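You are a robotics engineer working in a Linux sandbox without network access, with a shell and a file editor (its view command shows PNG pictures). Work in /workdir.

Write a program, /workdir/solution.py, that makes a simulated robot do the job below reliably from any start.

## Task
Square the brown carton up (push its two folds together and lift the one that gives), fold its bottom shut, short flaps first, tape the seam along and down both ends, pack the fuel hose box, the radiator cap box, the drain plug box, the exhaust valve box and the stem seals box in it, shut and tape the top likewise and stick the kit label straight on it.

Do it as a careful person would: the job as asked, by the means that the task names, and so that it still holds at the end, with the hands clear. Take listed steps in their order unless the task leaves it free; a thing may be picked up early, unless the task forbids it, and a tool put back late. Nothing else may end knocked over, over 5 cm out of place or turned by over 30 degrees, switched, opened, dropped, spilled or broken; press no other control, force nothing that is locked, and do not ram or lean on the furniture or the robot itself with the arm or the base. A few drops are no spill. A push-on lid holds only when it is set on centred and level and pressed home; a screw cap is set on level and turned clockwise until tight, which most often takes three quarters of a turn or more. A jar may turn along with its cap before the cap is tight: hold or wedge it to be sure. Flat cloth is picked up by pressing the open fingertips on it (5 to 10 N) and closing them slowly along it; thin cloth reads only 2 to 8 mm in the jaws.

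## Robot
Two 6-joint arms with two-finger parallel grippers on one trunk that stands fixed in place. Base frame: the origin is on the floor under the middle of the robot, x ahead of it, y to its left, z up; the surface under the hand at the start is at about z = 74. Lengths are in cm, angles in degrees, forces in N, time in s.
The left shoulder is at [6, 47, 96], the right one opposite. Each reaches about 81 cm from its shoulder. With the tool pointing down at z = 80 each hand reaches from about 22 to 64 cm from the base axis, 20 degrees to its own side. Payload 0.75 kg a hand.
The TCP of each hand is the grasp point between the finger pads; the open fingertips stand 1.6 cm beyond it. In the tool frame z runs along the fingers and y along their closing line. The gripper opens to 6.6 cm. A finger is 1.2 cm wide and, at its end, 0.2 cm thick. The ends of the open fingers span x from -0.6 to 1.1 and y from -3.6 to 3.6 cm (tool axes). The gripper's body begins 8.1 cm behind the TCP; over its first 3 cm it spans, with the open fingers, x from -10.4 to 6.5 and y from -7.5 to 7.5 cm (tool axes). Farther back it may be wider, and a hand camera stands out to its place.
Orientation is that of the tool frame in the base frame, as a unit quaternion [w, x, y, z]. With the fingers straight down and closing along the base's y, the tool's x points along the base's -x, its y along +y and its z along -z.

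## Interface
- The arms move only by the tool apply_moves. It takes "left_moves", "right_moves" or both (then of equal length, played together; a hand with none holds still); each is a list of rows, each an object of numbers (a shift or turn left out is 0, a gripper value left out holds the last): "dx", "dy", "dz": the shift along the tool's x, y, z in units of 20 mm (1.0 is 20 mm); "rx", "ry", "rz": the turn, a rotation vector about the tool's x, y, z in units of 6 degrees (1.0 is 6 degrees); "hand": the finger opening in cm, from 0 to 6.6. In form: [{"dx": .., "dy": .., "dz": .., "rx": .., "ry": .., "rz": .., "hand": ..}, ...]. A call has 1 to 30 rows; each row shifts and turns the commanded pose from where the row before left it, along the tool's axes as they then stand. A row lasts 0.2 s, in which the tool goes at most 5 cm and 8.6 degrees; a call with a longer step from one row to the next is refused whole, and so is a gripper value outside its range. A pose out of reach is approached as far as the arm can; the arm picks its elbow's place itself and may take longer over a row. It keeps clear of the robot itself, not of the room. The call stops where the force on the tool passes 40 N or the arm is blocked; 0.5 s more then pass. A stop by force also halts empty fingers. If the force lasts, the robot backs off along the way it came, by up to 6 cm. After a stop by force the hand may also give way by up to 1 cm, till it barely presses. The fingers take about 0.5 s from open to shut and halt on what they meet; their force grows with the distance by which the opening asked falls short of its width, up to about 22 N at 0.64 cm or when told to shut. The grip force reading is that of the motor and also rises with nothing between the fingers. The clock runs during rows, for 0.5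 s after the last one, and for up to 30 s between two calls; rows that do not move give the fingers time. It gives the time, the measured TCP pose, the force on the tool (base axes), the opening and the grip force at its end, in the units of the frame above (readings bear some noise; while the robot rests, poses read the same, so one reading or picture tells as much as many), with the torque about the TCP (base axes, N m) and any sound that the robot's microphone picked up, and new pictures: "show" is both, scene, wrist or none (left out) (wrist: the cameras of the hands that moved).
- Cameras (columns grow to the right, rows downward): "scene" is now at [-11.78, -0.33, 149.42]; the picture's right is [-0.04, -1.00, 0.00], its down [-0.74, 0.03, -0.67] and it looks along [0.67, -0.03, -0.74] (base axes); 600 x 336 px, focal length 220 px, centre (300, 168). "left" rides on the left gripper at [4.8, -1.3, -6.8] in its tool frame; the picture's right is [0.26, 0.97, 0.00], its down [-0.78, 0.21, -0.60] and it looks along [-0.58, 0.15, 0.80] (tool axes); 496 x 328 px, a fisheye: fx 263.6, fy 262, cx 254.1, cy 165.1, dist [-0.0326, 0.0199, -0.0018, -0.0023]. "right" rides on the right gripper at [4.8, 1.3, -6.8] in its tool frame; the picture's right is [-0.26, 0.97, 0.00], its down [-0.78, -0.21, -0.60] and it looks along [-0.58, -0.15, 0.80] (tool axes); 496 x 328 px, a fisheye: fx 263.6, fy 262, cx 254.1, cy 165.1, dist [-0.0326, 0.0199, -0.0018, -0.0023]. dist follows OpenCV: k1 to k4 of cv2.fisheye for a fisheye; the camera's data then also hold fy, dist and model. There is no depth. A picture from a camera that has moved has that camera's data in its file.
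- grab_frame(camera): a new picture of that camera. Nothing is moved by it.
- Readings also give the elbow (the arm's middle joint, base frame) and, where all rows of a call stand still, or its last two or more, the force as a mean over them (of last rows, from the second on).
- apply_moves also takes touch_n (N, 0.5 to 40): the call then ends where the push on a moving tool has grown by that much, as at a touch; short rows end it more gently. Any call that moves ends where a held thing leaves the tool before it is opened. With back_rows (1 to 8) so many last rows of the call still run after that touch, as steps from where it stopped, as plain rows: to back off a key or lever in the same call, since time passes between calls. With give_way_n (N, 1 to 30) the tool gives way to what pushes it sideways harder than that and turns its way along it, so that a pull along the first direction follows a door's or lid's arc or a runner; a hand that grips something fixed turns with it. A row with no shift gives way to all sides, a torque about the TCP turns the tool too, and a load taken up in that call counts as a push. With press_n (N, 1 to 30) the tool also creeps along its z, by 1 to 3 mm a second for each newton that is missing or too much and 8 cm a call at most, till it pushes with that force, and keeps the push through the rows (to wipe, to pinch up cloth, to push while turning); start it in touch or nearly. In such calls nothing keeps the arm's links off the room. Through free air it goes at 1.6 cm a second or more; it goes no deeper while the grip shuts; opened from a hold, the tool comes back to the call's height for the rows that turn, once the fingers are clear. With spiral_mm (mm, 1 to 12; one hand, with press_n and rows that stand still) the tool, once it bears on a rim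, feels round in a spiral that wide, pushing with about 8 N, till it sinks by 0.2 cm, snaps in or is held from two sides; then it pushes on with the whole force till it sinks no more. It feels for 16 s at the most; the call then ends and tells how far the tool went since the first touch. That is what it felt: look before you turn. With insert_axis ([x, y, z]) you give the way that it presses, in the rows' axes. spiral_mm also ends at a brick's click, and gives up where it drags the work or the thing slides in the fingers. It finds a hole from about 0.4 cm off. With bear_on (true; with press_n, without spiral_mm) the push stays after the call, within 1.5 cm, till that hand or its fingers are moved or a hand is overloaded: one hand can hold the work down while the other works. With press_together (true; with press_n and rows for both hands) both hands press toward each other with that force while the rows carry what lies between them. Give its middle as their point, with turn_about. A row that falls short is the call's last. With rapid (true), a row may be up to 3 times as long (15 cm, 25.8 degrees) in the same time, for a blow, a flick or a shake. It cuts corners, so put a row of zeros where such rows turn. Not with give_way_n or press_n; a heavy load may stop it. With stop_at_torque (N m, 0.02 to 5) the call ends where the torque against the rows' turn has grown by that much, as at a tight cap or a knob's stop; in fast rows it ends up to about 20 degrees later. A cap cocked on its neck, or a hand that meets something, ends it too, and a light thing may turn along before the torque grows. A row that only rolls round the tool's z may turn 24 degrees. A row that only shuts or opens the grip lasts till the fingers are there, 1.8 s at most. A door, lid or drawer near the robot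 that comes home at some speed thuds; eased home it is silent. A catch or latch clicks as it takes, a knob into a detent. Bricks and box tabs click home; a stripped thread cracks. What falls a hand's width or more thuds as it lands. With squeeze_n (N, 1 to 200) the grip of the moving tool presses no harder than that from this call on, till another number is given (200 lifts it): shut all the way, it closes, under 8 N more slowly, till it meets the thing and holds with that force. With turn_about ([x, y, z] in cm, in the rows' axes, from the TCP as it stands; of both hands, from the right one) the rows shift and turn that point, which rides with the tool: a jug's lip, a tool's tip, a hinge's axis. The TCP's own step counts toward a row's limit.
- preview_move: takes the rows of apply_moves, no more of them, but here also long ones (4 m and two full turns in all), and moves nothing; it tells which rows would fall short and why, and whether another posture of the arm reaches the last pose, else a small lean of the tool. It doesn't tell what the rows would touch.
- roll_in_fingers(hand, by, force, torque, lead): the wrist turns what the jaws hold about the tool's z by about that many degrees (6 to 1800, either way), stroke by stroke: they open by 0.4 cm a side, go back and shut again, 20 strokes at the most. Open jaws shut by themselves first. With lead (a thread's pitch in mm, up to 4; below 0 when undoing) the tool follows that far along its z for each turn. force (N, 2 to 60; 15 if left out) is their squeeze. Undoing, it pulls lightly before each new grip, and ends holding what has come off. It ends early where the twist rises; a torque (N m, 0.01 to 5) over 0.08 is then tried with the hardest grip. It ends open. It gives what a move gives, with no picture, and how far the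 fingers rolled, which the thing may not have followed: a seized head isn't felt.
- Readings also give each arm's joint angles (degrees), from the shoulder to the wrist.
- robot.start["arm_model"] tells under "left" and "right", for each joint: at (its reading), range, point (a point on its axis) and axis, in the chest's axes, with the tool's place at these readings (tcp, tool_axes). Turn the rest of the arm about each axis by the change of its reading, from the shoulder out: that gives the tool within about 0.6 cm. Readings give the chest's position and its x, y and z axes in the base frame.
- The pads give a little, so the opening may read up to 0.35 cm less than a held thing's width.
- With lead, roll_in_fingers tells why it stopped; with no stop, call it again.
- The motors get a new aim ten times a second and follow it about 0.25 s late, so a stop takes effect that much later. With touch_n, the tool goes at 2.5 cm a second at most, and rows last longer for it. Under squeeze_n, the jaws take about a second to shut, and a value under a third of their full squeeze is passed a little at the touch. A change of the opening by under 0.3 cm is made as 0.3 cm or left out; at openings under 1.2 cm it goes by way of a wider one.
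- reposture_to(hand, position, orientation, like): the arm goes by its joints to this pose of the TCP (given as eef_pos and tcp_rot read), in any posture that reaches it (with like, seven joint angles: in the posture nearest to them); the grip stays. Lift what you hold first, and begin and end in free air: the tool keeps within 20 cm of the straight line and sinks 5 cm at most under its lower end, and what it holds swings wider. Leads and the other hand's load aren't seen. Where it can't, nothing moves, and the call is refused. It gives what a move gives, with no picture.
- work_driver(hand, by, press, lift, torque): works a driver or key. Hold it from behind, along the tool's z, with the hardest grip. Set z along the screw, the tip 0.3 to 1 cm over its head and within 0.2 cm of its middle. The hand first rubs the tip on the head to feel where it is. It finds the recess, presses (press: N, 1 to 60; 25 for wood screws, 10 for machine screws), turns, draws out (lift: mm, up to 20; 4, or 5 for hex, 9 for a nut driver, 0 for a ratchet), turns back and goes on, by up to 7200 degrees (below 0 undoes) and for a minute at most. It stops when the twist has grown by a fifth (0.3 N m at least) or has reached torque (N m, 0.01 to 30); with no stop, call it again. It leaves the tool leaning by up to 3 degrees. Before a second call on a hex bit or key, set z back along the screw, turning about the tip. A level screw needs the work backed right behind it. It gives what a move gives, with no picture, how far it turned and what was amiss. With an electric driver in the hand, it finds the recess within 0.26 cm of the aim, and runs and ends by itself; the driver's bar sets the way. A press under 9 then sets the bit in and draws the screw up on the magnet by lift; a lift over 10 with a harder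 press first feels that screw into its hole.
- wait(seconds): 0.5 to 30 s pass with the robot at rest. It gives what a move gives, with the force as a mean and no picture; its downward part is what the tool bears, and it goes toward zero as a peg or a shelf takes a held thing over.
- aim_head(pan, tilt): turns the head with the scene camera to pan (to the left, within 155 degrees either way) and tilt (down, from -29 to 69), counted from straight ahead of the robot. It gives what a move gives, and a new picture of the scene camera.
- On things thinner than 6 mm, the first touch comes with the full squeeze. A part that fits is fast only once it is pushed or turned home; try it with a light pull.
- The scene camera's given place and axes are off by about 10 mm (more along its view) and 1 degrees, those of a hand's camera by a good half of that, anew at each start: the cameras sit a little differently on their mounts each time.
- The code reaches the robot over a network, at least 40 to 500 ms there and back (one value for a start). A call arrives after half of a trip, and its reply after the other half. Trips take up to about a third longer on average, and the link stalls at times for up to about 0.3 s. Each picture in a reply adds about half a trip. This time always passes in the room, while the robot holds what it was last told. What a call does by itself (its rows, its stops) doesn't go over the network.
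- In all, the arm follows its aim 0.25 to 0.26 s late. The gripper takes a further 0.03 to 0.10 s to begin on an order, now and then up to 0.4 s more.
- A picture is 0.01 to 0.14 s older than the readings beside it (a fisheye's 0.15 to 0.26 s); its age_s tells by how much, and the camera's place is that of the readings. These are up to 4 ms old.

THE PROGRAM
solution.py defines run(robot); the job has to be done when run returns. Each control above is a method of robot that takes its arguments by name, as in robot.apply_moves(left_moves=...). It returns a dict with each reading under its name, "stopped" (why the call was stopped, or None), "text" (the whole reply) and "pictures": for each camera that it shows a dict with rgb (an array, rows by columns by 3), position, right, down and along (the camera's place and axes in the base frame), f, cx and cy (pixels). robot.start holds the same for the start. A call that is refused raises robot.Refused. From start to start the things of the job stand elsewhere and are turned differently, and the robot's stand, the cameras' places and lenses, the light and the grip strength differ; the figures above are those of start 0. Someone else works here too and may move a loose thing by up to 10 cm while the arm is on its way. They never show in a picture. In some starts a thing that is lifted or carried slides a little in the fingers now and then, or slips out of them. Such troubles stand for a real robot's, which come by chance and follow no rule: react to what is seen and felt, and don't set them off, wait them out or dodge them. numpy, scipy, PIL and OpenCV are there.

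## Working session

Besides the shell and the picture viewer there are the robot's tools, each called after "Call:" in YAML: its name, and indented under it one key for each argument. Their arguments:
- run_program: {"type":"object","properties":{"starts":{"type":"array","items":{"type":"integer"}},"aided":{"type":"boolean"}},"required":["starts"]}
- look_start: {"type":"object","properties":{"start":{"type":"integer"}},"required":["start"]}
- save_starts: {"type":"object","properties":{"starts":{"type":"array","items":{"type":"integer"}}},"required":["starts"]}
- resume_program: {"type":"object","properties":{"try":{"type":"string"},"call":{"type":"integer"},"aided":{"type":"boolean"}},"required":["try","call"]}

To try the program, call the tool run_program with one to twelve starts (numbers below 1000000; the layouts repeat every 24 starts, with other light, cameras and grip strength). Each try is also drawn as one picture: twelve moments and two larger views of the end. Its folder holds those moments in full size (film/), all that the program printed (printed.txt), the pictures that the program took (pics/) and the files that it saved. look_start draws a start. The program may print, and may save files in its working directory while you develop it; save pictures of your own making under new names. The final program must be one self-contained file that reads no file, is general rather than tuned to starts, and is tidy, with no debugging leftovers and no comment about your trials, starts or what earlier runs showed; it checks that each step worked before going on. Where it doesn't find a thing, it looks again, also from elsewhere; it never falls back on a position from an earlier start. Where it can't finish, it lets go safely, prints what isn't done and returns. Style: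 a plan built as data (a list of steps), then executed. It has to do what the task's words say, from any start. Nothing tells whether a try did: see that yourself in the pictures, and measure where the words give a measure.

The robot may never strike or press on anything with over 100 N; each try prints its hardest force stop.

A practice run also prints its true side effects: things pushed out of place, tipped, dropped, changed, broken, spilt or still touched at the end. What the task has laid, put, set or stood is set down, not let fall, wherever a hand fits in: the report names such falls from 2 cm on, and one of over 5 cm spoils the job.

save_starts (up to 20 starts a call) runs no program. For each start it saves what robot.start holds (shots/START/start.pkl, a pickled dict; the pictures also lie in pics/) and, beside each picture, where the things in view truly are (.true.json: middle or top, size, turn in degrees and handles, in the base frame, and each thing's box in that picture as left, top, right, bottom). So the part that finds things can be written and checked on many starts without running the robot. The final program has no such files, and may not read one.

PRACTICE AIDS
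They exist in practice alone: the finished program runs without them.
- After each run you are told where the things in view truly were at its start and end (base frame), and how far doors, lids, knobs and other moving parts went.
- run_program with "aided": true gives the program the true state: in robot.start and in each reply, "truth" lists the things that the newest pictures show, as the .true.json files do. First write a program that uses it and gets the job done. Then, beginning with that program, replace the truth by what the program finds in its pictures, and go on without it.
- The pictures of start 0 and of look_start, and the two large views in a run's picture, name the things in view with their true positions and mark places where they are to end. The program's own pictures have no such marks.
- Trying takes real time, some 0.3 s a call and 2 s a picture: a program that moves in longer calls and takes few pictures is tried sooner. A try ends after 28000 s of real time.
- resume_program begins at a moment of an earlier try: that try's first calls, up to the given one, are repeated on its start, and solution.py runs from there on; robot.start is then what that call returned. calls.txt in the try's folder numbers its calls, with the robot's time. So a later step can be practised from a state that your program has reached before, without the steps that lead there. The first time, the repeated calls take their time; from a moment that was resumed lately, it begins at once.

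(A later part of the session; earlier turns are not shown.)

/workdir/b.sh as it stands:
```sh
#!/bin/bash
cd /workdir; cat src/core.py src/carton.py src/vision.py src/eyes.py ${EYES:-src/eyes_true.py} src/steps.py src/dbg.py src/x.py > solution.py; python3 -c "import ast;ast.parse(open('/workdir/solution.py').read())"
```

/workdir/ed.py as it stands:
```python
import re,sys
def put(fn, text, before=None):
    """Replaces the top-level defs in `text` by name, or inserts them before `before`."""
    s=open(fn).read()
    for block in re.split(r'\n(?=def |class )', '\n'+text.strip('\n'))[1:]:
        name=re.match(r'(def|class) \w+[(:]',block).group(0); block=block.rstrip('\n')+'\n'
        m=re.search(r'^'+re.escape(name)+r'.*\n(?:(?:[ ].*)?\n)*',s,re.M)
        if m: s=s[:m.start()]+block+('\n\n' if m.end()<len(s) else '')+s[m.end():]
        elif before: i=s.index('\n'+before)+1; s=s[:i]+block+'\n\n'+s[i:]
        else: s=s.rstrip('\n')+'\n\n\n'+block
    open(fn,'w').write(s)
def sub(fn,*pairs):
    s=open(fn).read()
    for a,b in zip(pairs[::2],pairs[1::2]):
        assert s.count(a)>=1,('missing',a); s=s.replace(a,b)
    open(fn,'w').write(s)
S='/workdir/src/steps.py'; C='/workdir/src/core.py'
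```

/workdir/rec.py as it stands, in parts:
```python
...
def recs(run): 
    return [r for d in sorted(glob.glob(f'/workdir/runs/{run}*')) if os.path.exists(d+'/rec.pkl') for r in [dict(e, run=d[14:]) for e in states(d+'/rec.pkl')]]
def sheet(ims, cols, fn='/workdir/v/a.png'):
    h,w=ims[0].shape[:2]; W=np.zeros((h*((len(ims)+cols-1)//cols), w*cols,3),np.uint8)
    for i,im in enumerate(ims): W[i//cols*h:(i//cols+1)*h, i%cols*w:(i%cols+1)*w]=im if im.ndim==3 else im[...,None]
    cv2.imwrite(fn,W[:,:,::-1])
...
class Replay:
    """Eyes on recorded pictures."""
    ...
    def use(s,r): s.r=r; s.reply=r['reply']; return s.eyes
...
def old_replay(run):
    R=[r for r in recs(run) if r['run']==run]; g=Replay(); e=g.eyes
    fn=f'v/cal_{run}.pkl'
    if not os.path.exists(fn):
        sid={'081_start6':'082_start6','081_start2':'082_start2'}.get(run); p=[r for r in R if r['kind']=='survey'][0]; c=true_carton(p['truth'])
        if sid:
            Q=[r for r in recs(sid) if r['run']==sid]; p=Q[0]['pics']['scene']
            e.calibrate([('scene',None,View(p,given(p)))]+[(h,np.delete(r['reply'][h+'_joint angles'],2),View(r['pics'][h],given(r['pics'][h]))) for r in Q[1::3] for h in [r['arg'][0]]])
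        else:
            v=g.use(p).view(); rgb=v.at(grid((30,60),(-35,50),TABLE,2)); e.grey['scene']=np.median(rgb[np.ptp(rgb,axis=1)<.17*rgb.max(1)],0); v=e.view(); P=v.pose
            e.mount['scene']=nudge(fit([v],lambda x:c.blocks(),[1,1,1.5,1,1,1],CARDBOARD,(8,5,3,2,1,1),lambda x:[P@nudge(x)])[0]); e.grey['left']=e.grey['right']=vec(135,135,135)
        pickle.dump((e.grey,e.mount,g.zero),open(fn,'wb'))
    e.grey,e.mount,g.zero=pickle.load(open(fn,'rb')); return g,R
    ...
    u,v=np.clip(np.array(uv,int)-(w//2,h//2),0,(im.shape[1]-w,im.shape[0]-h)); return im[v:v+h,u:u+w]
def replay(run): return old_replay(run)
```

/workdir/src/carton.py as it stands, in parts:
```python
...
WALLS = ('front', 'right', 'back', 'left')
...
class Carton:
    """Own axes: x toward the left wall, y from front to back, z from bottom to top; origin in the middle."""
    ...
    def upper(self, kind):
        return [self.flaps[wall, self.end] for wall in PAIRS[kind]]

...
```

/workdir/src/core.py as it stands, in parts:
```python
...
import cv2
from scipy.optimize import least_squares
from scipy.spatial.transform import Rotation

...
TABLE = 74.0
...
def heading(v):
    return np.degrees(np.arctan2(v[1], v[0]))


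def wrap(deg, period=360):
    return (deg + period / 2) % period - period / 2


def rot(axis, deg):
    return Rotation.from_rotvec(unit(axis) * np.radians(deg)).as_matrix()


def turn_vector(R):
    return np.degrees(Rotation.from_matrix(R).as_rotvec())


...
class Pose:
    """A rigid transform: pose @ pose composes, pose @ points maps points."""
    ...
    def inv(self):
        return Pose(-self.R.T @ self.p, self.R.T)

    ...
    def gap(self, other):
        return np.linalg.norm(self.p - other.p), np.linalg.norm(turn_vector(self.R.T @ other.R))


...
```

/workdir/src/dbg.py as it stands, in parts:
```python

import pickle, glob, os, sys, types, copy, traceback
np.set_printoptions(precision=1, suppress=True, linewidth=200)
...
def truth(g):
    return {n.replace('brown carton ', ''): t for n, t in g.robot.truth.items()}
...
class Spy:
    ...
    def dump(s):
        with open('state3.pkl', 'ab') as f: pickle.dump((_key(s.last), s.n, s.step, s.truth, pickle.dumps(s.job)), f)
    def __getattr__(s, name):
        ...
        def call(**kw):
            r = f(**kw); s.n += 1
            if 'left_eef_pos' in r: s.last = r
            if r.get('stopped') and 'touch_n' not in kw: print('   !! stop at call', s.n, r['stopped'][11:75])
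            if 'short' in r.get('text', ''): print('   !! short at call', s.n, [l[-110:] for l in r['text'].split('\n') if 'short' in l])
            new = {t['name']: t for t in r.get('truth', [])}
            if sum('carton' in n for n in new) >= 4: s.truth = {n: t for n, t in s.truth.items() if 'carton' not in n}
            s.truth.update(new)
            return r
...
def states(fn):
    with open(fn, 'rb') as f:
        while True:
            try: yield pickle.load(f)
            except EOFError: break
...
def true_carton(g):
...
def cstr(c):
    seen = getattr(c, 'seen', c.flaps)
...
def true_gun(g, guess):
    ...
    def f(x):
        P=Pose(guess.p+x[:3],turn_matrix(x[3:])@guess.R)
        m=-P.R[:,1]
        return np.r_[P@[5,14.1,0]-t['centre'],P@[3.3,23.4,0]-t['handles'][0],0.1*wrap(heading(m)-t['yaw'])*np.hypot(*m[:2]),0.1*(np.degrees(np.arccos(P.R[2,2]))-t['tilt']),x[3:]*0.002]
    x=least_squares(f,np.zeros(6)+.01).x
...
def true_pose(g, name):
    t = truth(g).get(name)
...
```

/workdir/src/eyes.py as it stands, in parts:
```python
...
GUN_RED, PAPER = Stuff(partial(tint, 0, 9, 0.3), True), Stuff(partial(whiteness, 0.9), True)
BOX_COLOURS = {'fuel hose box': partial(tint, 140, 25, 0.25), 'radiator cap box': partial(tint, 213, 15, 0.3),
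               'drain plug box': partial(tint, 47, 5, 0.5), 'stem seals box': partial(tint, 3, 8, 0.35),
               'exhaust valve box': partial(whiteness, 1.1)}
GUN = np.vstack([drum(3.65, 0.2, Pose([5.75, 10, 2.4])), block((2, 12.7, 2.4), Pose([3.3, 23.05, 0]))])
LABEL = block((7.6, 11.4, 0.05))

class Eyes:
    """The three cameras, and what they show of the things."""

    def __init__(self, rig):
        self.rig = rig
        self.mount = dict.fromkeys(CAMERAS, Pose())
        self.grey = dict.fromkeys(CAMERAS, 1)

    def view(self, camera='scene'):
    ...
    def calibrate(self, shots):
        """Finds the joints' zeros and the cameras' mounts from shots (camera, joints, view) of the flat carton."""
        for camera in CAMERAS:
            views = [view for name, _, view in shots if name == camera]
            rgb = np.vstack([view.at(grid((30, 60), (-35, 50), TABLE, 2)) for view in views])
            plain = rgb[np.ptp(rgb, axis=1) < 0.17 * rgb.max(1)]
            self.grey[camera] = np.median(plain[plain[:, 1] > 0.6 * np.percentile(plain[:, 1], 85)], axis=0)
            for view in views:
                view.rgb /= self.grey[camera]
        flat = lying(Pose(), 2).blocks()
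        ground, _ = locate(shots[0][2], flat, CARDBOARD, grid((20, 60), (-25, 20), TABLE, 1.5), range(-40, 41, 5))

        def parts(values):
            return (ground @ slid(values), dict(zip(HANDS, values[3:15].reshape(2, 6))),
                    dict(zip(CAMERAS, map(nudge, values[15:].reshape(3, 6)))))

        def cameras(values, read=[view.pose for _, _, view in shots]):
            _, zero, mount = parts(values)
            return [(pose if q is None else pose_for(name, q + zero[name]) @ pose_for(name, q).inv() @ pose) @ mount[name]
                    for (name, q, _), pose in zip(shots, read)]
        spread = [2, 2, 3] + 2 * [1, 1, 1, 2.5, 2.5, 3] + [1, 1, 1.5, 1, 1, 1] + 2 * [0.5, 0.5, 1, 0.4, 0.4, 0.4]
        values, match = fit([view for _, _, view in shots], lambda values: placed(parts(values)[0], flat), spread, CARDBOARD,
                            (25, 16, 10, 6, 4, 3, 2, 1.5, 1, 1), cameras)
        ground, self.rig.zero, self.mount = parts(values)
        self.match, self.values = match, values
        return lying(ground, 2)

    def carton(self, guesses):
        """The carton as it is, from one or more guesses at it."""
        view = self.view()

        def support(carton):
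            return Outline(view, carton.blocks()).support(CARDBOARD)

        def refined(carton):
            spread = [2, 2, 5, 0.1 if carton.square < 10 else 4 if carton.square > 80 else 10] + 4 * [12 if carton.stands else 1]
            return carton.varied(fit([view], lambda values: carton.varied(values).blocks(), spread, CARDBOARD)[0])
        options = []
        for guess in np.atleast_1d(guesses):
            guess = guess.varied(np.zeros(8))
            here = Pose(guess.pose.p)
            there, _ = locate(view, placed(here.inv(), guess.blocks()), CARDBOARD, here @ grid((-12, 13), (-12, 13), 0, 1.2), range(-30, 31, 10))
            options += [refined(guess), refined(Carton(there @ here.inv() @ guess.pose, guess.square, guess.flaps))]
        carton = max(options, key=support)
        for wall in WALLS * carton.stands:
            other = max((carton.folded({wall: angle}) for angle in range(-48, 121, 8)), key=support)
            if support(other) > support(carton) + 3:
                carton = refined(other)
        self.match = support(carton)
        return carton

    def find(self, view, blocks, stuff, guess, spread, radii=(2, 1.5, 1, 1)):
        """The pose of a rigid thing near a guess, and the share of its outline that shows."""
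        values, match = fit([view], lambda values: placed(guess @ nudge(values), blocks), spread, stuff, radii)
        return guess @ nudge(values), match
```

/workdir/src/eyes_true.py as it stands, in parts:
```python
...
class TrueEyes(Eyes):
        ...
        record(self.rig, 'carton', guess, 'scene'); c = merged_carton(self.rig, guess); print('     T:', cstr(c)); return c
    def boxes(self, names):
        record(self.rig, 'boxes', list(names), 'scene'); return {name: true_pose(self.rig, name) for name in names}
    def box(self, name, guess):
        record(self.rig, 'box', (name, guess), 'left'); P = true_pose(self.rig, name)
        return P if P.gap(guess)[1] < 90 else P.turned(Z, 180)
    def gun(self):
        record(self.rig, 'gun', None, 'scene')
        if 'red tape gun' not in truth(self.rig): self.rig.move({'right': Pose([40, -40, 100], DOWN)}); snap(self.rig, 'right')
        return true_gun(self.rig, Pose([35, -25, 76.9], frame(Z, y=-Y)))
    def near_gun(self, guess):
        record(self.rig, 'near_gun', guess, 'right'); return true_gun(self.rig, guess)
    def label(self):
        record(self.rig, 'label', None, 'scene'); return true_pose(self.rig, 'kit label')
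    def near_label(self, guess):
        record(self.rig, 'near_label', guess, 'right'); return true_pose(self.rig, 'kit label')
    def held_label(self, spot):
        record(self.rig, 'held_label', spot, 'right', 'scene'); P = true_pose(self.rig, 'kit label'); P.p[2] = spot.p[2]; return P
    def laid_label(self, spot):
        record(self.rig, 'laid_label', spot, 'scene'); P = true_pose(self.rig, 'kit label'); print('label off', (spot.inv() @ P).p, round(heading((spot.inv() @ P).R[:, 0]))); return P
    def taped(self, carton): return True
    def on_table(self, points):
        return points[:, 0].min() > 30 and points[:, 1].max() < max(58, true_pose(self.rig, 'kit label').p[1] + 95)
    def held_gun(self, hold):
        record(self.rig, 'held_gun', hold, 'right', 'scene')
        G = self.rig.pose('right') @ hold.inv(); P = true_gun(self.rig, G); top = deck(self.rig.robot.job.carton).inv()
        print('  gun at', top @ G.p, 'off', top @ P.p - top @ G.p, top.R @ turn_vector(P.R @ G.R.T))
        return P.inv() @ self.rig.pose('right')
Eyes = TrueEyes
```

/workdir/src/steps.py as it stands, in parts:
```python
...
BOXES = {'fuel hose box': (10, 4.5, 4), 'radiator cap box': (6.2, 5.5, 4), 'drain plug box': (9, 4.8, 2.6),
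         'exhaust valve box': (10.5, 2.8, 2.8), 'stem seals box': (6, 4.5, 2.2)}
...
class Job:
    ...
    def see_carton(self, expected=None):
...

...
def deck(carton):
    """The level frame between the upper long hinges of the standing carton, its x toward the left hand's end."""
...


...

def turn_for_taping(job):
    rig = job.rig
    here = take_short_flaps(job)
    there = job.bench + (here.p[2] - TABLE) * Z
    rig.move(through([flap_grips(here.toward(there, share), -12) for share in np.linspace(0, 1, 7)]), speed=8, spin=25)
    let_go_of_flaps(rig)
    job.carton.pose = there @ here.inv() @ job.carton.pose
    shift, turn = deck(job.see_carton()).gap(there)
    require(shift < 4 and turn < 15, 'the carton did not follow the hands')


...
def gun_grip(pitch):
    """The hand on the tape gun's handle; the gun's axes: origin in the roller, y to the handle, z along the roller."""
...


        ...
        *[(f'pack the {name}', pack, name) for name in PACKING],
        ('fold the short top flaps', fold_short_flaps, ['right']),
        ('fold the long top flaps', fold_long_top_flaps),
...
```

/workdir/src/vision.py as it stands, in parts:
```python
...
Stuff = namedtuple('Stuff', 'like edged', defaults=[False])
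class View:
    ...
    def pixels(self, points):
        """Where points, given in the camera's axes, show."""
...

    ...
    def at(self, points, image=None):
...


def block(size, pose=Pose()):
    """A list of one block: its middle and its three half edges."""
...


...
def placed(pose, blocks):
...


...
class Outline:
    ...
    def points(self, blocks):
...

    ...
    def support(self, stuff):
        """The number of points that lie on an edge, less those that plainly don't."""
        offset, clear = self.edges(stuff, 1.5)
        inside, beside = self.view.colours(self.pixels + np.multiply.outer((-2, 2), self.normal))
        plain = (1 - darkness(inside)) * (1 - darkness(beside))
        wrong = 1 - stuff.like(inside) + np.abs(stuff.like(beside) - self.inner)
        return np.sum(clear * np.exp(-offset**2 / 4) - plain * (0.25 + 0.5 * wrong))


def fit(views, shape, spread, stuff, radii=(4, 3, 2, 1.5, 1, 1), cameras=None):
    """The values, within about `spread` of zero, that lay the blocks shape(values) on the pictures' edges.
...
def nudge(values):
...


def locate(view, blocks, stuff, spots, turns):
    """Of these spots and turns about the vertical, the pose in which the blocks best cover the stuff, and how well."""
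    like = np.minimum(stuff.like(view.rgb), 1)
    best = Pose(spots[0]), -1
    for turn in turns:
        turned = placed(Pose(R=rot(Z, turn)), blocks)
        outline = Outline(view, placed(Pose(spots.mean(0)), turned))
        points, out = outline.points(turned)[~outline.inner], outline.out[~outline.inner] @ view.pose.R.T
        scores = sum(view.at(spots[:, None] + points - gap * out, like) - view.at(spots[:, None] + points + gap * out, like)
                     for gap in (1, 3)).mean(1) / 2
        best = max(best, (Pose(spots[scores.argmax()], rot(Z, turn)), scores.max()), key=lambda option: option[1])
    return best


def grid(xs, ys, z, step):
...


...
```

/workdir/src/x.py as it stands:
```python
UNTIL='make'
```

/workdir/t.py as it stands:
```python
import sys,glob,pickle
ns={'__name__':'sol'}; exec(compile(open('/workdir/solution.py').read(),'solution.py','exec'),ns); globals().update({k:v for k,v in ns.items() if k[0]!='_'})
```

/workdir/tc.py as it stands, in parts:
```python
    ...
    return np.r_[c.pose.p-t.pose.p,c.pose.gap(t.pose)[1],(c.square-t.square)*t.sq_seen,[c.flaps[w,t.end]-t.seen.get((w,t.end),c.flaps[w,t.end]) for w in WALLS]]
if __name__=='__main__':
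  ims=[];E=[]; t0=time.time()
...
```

View /workdir/v/a.png

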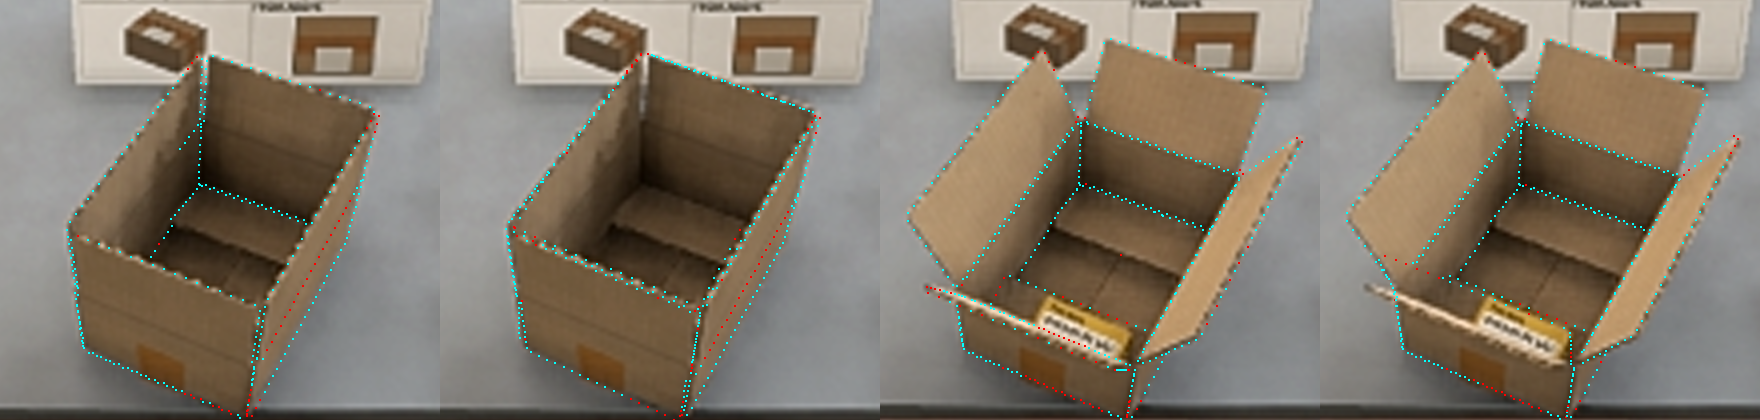

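```bash
cd /workdir && ls runs/080_start6/pics/*.png | tail -22 | xargs -n1 basename | tr '\n' ' '; python3 - <<'E'
from rec import *
fs=sorted(glob.glob('runs/078_start6/pics/*.png'))[-40:]; print([f[-13:] for f in fs])
ims=[]
for f in fs[-12:]:
    im=cv2.imread(f)[:,:,::-1]
    im=cv2.resize(im[60:200,240:450] if 'scene' in f else im,(400,266),interpolation=cv2.INTER_CUBIC); cv2.putText(im,f[-13:],(3,12),0,.45,(255,255,0)); ims.append(im)
for s in (0,3,8,13):
    im=cv2.imread(glob.glob(f'shots/{s}/pics/*scene.png')[0])[:,:,::-1]; ims.append(cv2.resize(im[140:246,330:490],(400,266),interpolation=cv2.INTER_CUBIC))
sheet(ims,4)
E
```

```text
387_scene.png 388_scene.png 391_right.png 392_scene.png 394_right.png 396_right.png 399_scene.png 404_right.png 409_right.png 414_right.png 416_scene.png 417_scene.png 422_scene.png ['377_scene.png', '382_right.png', '384_right.png', '385_scene.png', '386_scene.png']
```

View /workdir/v/a.png

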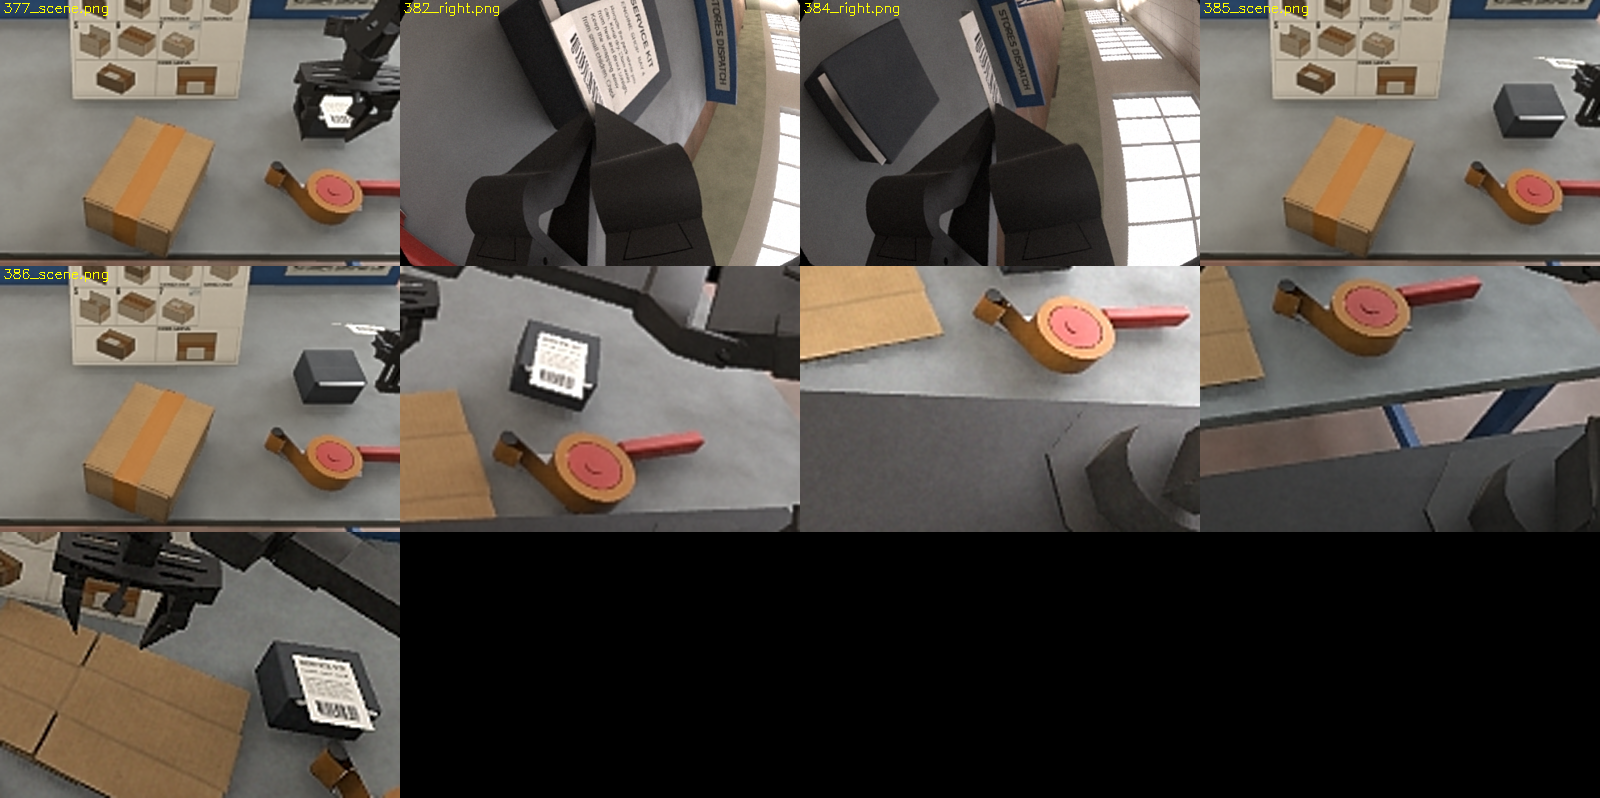

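```bash
cd /workdir && python3 - <<'E'
from ed import *
V='src/vision.py'; EY='src/eyes.py'
sub(V,"        return np.sum(clear * np.exp(-offset**2 / 4) - plain * (0.25 + 0.5 * wrong))",
"""        crowd = np.exp(-np.sum((self.pixels[:, None] - self.pixels)**2, axis=-1) / 12).sum(1)
        return np.sum((clear * np.exp(-offset**2 / 4) - plain * (0.25 + 0.5 * wrong)) * 6 / crowd)""",
"The number of points that lie on an edge, less those that plainly don't.","The length, in pixels, that lies on an edge, less that which plainly doesn't.")
s=open(EY).read(); s=s[:s.index("    def find(")]+'''    def boxes(self, names):
        """The poses of those of the boxes that the head sees on the table."""
        view, found = self.view(), {}
        spots = grid((18, 76), (-30, 80), TABLE, 0.7)
        spots = spots[self.on_table(spots) > 0]
        for name in filter(names.__contains__, BOX_STUFF):
            size, stuff = BOXES[name], BOX_STUFF[name]
            near = spots + size[2] / 2 * Z
            near = near[view.at(near, cv2.blur(np.minimum(stuff.like(view.rgb), 1), (13, 13))) > 0.1]
            guess, cover = locate(view, block(size), stuff, near, range(0, 180, 10))
            pose, match = find([view], block(size), stuff, guess, LEVEL)
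            self.match = cover, match
            if match > 0.25:
                found[name] = pose
                spots = spots[(np.abs(pose.inv() @ spots) > np.divide(size, 2) + 1).any(1)]
        return found

    def box(self, name, guess):
        pose, self.match = find([self.view('left')], block(BOXES[name]), BOX_STUFF[name], guess, LEVEL, CLOSE)
        return pose if self.match > 0.3 else None

    def gun(self):
        view = self.view()
        guess, _ = locate(view, GUN, GUN_RED, grid((20, 62), (-52, -8), TABLE + 2.9, 1), range(120, 241, 5))
        pose, self.match = find([view], GUN, GUN_RED, guess, LEVEL)
        return pose if self.match > 0.3 else None

    def near_gun(self, guess):
        pose, self.match = find([self.view('right')], GUN, GUN_RED, guess, LEVEL, CLOSE)
        return pose if self.match > 0.3 else None

    def held_gun(self, hold):
        hand = self.rig.pose('right')
        views = [self.view('right'), self.view()]
        values, self.match = fit(views, lambda values: placed(hand @ nudge(values) @ hold.inv(), GUN), (1, 0.3, 1, 2, 5, 2), GUN_RED, CLOSE)
        return hold @ nudge(values).inv()

    def label(self):
        view = self.view()
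        guess, _ = locate(view, LABEL, PAPER, grid((32, 76), (-62, -12), TABLE + 7.5, 0.7), range(-150, -29, 6))
        pose, self.match = find([view], LABEL, PAPER, guess, LEVEL)
        return pose if self.match > 0.4 else None

    def near_label(self, guess):
        pose, self.match = find([self.view('right')], LABEL, PAPER, guess, LEVEL, CLOSE)
        return pose if self.match > 0.2 else None

    def held_label(self, spot):
        self.view(), self.view('right')
        return spot

    def laid_label(self, spot):
        view, yaw = self.view(), heading(spot.R[:, 0])
        guess, _ = locate(view, LABEL, PAPER, spot @ grid((-5, 5), (-7, 7), 0, 0.5), yaw + np.arange(-30, 31, 5))
        pose, self.match = find([view], LABEL, PAPER, guess, LEVEL)
        return pose if self.match > 0.4 else None

    def taped(self, carton):
        self.view()
        return True

    def on_table(self, points):
        """How far inside the table's edge the points lie."""
        return -(points[:, :2] @ self.table[:, :2].T + self.table[:, 2]).max(1)
'''
open(EY,'w').write(s)
sub(EY,"""BOX_COLOURS = {'fuel hose box': partial(tint, 140, 25, 0.25), 'radiator cap box': partial(tint, 213, 15, 0.3),
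               'drain plug box': partial(tint, 47, 5, 0.5), 'stem seals box': partial(tint, 3, 8, 0.35),
               'exhaust valve box': partial(whiteness, 1.1)}""","""BOX_STUFF = {'fuel hose box': Stuff(partial(tint, 140, 25, 0.2)), 'radiator cap box': Stuff(partial(tint, 213, 15, 0.3)),
             'drain plug box': Stuff(partial(tint, 47, 5, 0.4)), 'stem seals box': Stuff(partial(tint, 3, 8, 0.3)),
             'exhaust valve box': Stuff(partial(whiteness, 1.1))}
LEVEL, CLOSE = (1.5, 1.5, 0.15, 0.3, 0.3, 8), (24, 12, 6, 3, 2, 2)""",
"        self.match, self.values = match, values\n","""        self.match, self.values = match, values
        spots = grid((10, 80), (-50, 90), TABLE, 1)
        rgb = shots[0][2].at(spots).reshape(70, 140, 3)
        grey = ndimage.binary_opening((np.ptp(rgb, axis=-1) < 0.08 * rgb.max(-1)) & (rgb.min(-1) > 0.7), iterations=2)
        self.table = ConvexHull(spots[grey.ravel(), :2]).equations
""")
sub(C,"from scipy.optimize import least_squares\n","from scipy import ndimage\nfrom scipy.spatial import ConvexHull\n")
sub('src/dbg.py',"import pickle,","from scipy.optimize import least_squares\nimport pickle,","np.arccos(P.R[2,2]))-t","np.arccos(min(1,P.R[2,2])))-t")
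put(V,'''
def find(views, blocks, stuff, guess, spread, radii=(2, 1.5, 1, 1)):
    """The pose of a rigid thing near a guess, and the share of its outline that shows."""
    values, match = fit(views, lambda values: placed(guess @ nudge(values), blocks), spread, stuff, radii)
    return guess @ nudge(values), match
''')
sub(V,"    best = Pose(spots[0]), -1\n    for turn in turns:","    best = Pose(), -1\n    for turn in turns if len(spots) else ():")
E
./b.sh; cat > t2.py <<'E'
from rec import *
import time
def perr(P,T,per=180): return None if P is None or T is None else np.r_[P.p-T.p,wrap(heading(P.R[:,0])-heading(T.R[:,0]),per)]
if __name__=='__main__':
 for run in ['081_start0','081_start1','081_start2','081_start6']:
    g,R=replay(run); E=[]; t0=time.time()
    for r in R:
        e=g.use(r); g.truth=r['truth']; e.table=np.array([[0,1,-60.],[1,0,-68]]); k=r['kind']
        if k=='boxes':
            f=e.boxes(r['arg'])
            for n in r['arg']:
                d=perr(f.get(n),true_pose(g,n))
                if d is None or (abs(d)>[1,1,1,8]).any(): print(run,r['n'],n,d,e.match)
                else: E.append(d)
        if k=='gun': P=e.gun(); print(k,perr(P,P and true_gun(g,P),360),round(e.match,2))
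        if k=='label': print(k,perr(e.label(),true_pose(g,'kit label'),360),round(e.match,2))
        if run[-1] in '26':
            if k=='box': print(r['arg'][0][:5],perr(e.box(*r['arg']),true_pose(g,r['arg'][0])),round(e.match,2),end='; ')
            if k=='near_gun': print(k,perr(e.near_gun(r['arg']),true_gun(g,r['arg'])),round(e.match,2))
            if k=='held_gun': H=e.held_gun(gun_grip(55)); P=g.pose('right')@H.inv(); T=true_gun(g,P); print(k,(T.inv()@P).p,turn_vector(T.R.T@P.R),round(e.match,2))
    print(run,len(E),np.mean(E,0),np.std(E,0),time.time()-t0)
E
python3 t2.py
```

```text
081_start0 15 exhaust valve box [  1.5  -0.   -0.  -14.5] (np.float32(0.5024447), np.float64(0.37608895431270956))
gun [ 0.3 -0.2 -0.  -0.2] 0.68
label [ 0.1  0.   0.  -0.1] 0.95
081_start0 29 exhaust valve box [  1.5  -0.   -0.  -14.5] (np.float32(0.5036564), np.float64(0.375840617013852))
081_start0 8 [ 0.1  0.  -0.  -1.2] [0.1 0.2 0.  2. ] 4.841971158981323
081_start1 15 fuel hose box None (np.float32(0.4849701), np.float64(0.4054439736333795))
081_start1 15 radiator cap box [ 1.8  0.5  0.  -2.1] (np.float32(0.4849701), np.float64(0.4054439736333795))
081_start1 15 exhaust valve box [ 1.9  0.3  0.  -4.3] (np.float32(0.4849701), np.float64(0.4054439736333795))
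gun [-1.2  0.4  0.   3.4] 0.58
label [ 0.   0.   0.  -0.6] 0.9
081_start1 29 radiator cap box [ 1.8  0.5  0.  -1.8] (np.float32(0.49039942), np.float64(0.3959066194641582))
081_start1 29 exhaust valve box [ 1.9  0.3  0.  -4.4] (np.float32(0.49039942), np.float64(0.3959066194641582))
081_start1 41 radiator cap box [ 1.8  0.5  0.  -1.8] (np.float32(0.6656591), np.float64(0.5058266293196509))
081_start1 53 radiator cap box [ 1.8  0.5  0.  -2.1] (np.float32(0.66635907), np.float64(0.5214057661051703))
081_start1 65 radiator cap box [ 1.8  0.5  0.  -2. ] (np.float32(0.6394147), np.float64(0.4839696129622781))
081_start1 17 [-0.  -0.4 -0.  -0.1] [0.2 0.1 0.  1.1] 6.540473461151123
081_start2 15 exhaust valve box [2.3 0.7 0.  0.2] (np.float32(0.6233489), np.float64(0.6279470283582596))
gun [ 0.1 -0.2 -0.   0.7] 0.66
label [ 0.1  0.1  0.  -0.1] 0.98
exhau [ 0.4 -0.4 -0.1 -0.1] 0.9; exhau [ 0.4 -0.3 -0.2 -0. ] 0.75; radia [ 0.1 -0.2 -0.1 -0.9] 0.72; radia None 0.0; 081_start2 41 radiator cap box [ 0.  -0.5 -0.  10.2] (np.float32(0.6245973), np.float64(0.4727749199350618))
drain [ 0.1 -0.2 -0.1 -0.3] 0.68; drain [ 0.3 -0.1 -0.3 -0.2] 0.84; 081_start2 53 radiator cap box [ 0.  -0.6 -0.  10.2] (np.float32(0.6170908), np.float64(0.4769810437036749))
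stem  [ 0.2 -0.1 -0.1 -1.7] 0.76; stem  [ 0.2 -0.  -0.2 -1.6] 0.76; 081_start2 65 radiator cap box [ 0.1 -0.6 -0.  10.1] (np.float32(0.6090923), np.float64(0.471284278098678))
081_start2 65 stem seals box [ 0.7 -0.2  0.  -9.9] (np.float32(0.6090923), np.float64(0.471284278098678))
fuel  [ 0.1 -0.4 -0.  -0.6] 0.61; fuel  [ 0.1 -0.3 -0.3 -0.6] 0.82; 081_start2 77 radiator cap box [ 0.1 -0.5 -0.  10.1] (np.float32(0.6029356), np.float64(0.4543994519537243))
081_start2 77 stem seals box [ 0.8 -0.2  0.  -9.7] (np.float32(0.6029356), np.float64(0.4543994519537243))
081_start2 23 [ 0.3 -0.3 -0.  -1.1] [0.1 0.2 0.  2.6] 8.791391134262085
gun [-0.8 -0.  -0.   0.8] 0.6
label [-0.6  0.   0.  -1. ] 0.95
fuel  [-0.1 -0.2 -0.  -1. ] 0.61; fuel  [-0.   0.2 -0.1  0.3] 0.5; exhau [ 0.3 -0.  -0.   0.6] 0.9; exhau [ 0.1  0.2 -0.1  0.8] 0.71; drain [-0.2 -0.4 -0.1  0.1] 0.86; drain [-0.  -0.3 -0.3 -0.1] 0.9; stem  [ 0.3 -0.4 -0.1 -0.2] 0.88; stem  [ 0.2 -0.3 -0.2 -0.2] 0.82; near_gun [-0.5 -0.3 -0.1  0. ] 0.67
held_gun [-0.1  0.4  1.1] [-2.7  2.2  0.1] 0.61
held_gun [-0.   0.4  0.8] [-2.   0.5  0.2] 0.59
held_gun [-0.4  0.5  1. ] [-2.7  2.1 -0.7] 0.6
held_gun [-0.   0.7  0.7] [-2.6  0.9  0.4] 0.5
held_gun [ 0.4  0.3 -0.1] [-0.3 -0.9  2.4] 0.41
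gun [-0.4 -0.  -0.  -0.4] 0.62
drain [ 0.4 -0.2 -0.1 -0.6] 0.91; drain [ 0.3 -0.3 -0.3 -0.9] 0.91; drain [-0.   0.2 -0.7 -0. ] 0.82; exhau [-0.1  0.1 -0.  -0.2] 0.9; exhau [-0.2 -0.3 -0.1 -0.4] 0.87; exhau [ 0.  -0.1  0.4 -1.1] 0.78; fuel  [ 0.3 -0.2 -0.  -0.2] 0.69; fuel  [ 0.4 -0.4 -0.1 -0.9] 0.79; fuel  [ 0.3 -0.1 -0.1 -0.8] 0.67; radia [ 0.  -0.  -0.1 -0.8] 0.67; radia [ 0.  -0.  -0.3 -0.4] 0.7; radia [ 1.3 -0.5 -0.1 -1.6] 0.36; stem  [ 0.2 -0.  -0.1 -1.4] 0.83; stem  [ 0.1 -0.1 -0.3 -1.3] 0.83; stem  [ 0.1 -0.1  0.2 -0.3] 0.7; 081_start6 25 [ 0.3 -0.1 -0.  -1.9] [0.1 0.1 0.  2.6] 10.338611841201782
```

```bash
cd /workdir && cat > src/eyes_true.py <<'E'


RealEyes = Eyes
def cerr(c, t):
    if c.pose.gap(t.pose)[1] > 120:
        o = dict(zip(WALLS, WALLS[2:] + WALLS[:2])); c = Carton(c.pose @ Pose(R=rot(Z, 180)), c.square, {(o[w], e): a for (w, e), a in c.flaps.items()})
    d = np.r_[c.pose.p - t.pose.p, c.pose.gap(t.pose)[1], (c.square - t.square) * t.sq_seen, [c.flaps[w, t.end] - t.seen.get((w, t.end), c.flaps[w, t.end]) for w in WALLS]]
    if min(c.upper('long')) > 70: d[[6, 8]] = 0
    return d
def perr(P, T, per=180): return None if P is None or T is None else np.r_[P.p - T.p, wrap(heading(P.R[:, 0]) - heading(T.R[:, 0]), per)]
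def judge(e, kind, a, res):
    g = e.rig; m = np.round(e.match, 2) if hasattr(e, 'match') else ''
    def say(name, P, T, tol=0.7):
        d = perr(P, T)
        if P is None or d is not None and (abs(d) > [tol, tol, tol, 6 * tol]).any(): print('   EYE', kind, name[:9], d, m)
    if kind == 'carton':
        t = true_carton(g)
        if t and res:
            d = cerr(res, t); print('     T:', cstr(t), f'EYE {d} {m}' if (abs(d) > [.7, .7, .7, 3, 4, 12, 12, 12, 12]).any() else '')
    if kind == 'boxes':
        for n in a[0]: say(n, res.get(n), true_pose(g, n), 1.5)
    if kind == 'box': say(a[0], res, true_pose(g, a[0]))
    if kind in ('gun', 'near_gun'): say('', res, res and true_gun(g, res), 1)
    if kind in ('label', 'near_label', 'laid_label', 'held_label'): say('', res, true_pose(g, 'kit label'))
    if kind == 'laid_label': P = a[0].inv() @ true_pose(g, 'kit label'); print('label off', P.p, round(heading(P.R[:, 0])))
    if kind == 'held_gun':
        G = g.pose('right') @ res.inv(); P = true_gun(g, G); top = deck(true_carton(g)).inv()
        print('  gun at', top @ P.p, 'eye', top.R @ (G.p - P.p), 'hold', res.p, round(-heading(-res.R[1:, 2])), m)
def _watch(kind):
    f = getattr(Eyes, kind)
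    def g(e, *a):
        if not isinstance(e.rig.robot, Spy) or PICS.get('busy'): return f(e, *a)
        PICS.clear(); PICS['busy'] = 1; res = None; arg = copy.deepcopy(a) if kind != 'calibrate' else None
        if kind == 'calibrate':
            raw = [(n, q, dict(f=v.focal[0], fy=v.focal[1], cx=v.centre[0] + .5, cy=v.centre[1] + .5, dist=v.dist, rgb=v.rgb.astype(np.uint8)), v.pose) for n, q, v in a[0]]
        try: res = f(e, *a)
        finally:
            del PICS['busy']; who = [l.name for l in traceback.extract_stack()]; who = who[who.index('run') + 1]
            if kind == 'calibrate': arg = raw, e.grey, e.mount, e.rig.zero, e.table
            with open('rec.pkl', 'ab') as fh:
                pickle.dump(dict(kind=kind, who=who, n=e.rig.robot.n, args=arg, res=res, pics=dict(PICS), truth=truth(e.rig), reply={k: v for k, v in e.rig.reply.items() if k not in ('pictures', 'truth')}), fh)
        if e.rig.robot.truth:
            try:
                if kind == 'calibrate': print('cal %.2f' % e.match, res.pose.p - true_carton(e.rig).pose.p)
                judge(e, kind, a, res)
            except Exception as x: print('judge', x)
        return res
    setattr(Eyes, kind, g)
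PICS = {}
for _k in list(vars(Eyes)):
    if _k[0] != '_' and _k not in ('view', 'on_table'): _watch(_k)
E
python3 - <<'E'
from ed import *
sub('src/dbg.py',"            if 'left_eef_pos' in r: s.last = r\n","            if 'left_eef_pos' in r: s.last = r\n            PICS.update(r.get('pictures') or {})\n")
EY='src/eyes.py'
sub(EY,"""            guess, cover = locate(view, block(size), stuff, near, range(0, 180, 10))
            pose, match = find([view], block(size), stuff, guess, LEVEL)""","""            guess, cover = locate(view, box_shape(name), stuff, near, range(0, 180, 10))
            pose, match = find([view], box_shape(name), stuff, guess, LEVEL)""","block(BOXES[name]), BOX","box_shape(name), BOX",
"class Eyes:",'''def box_shape(name):
    """What stands out from the table: of the white box only its top."""
    length, width, height = BOXES[name]
    return block((length, width, 0.1), Pose(height / 2 * Z)) if name == 'exhaust valve box' else block(BOXES[name])


class Eyes:''',
"""        self.match = support(carton)
""","""        self.match = support(carton)
        self.view('left'), self.view('right')
""")
sub('rec.py',"def replay(run): return old_replay(run)",'''def replay(run):
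    R=[r for r in recs(run) if r['run']==run]; g=Replay(); e=g.eyes
    cal=[r for r in R if r['kind']=='calibrate'] or [next(states(sorted(f for f in glob.glob(f'/workdir/runs/*_{run.split("_")[1]}/rec.pkl') if f[14:]<run and next(states(f))['kind']=='calibrate')[-1]))]
    _,e.grey,e.mount,g.zero,e.table=cal[-1]['args']; return g,R
def names(*a): return sorted(os.path.basename(d) for x in a for d in glob.glob(f'/workdir/runs/{x}'+('' if 'start' in x else '*')))''')
sub(S,"""def turn_for_taping(job):
    rig = job.rig
""","""def turn_for_taping(job):
    rig = job.rig
    shift, turn = (job.bench + (deck(job.see_carton()).p[2] - TABLE) * Z).gap(deck(job.carton))
    if shift < 1.5 and turn < 4:
        return
""","        ('fold the short top flaps',","        ('turn it for taping again', turn_for_taping),\n        ('fold the short top flaps',")
E
echo > src/x.py; ./b.sh
```

```text
(no output)
```

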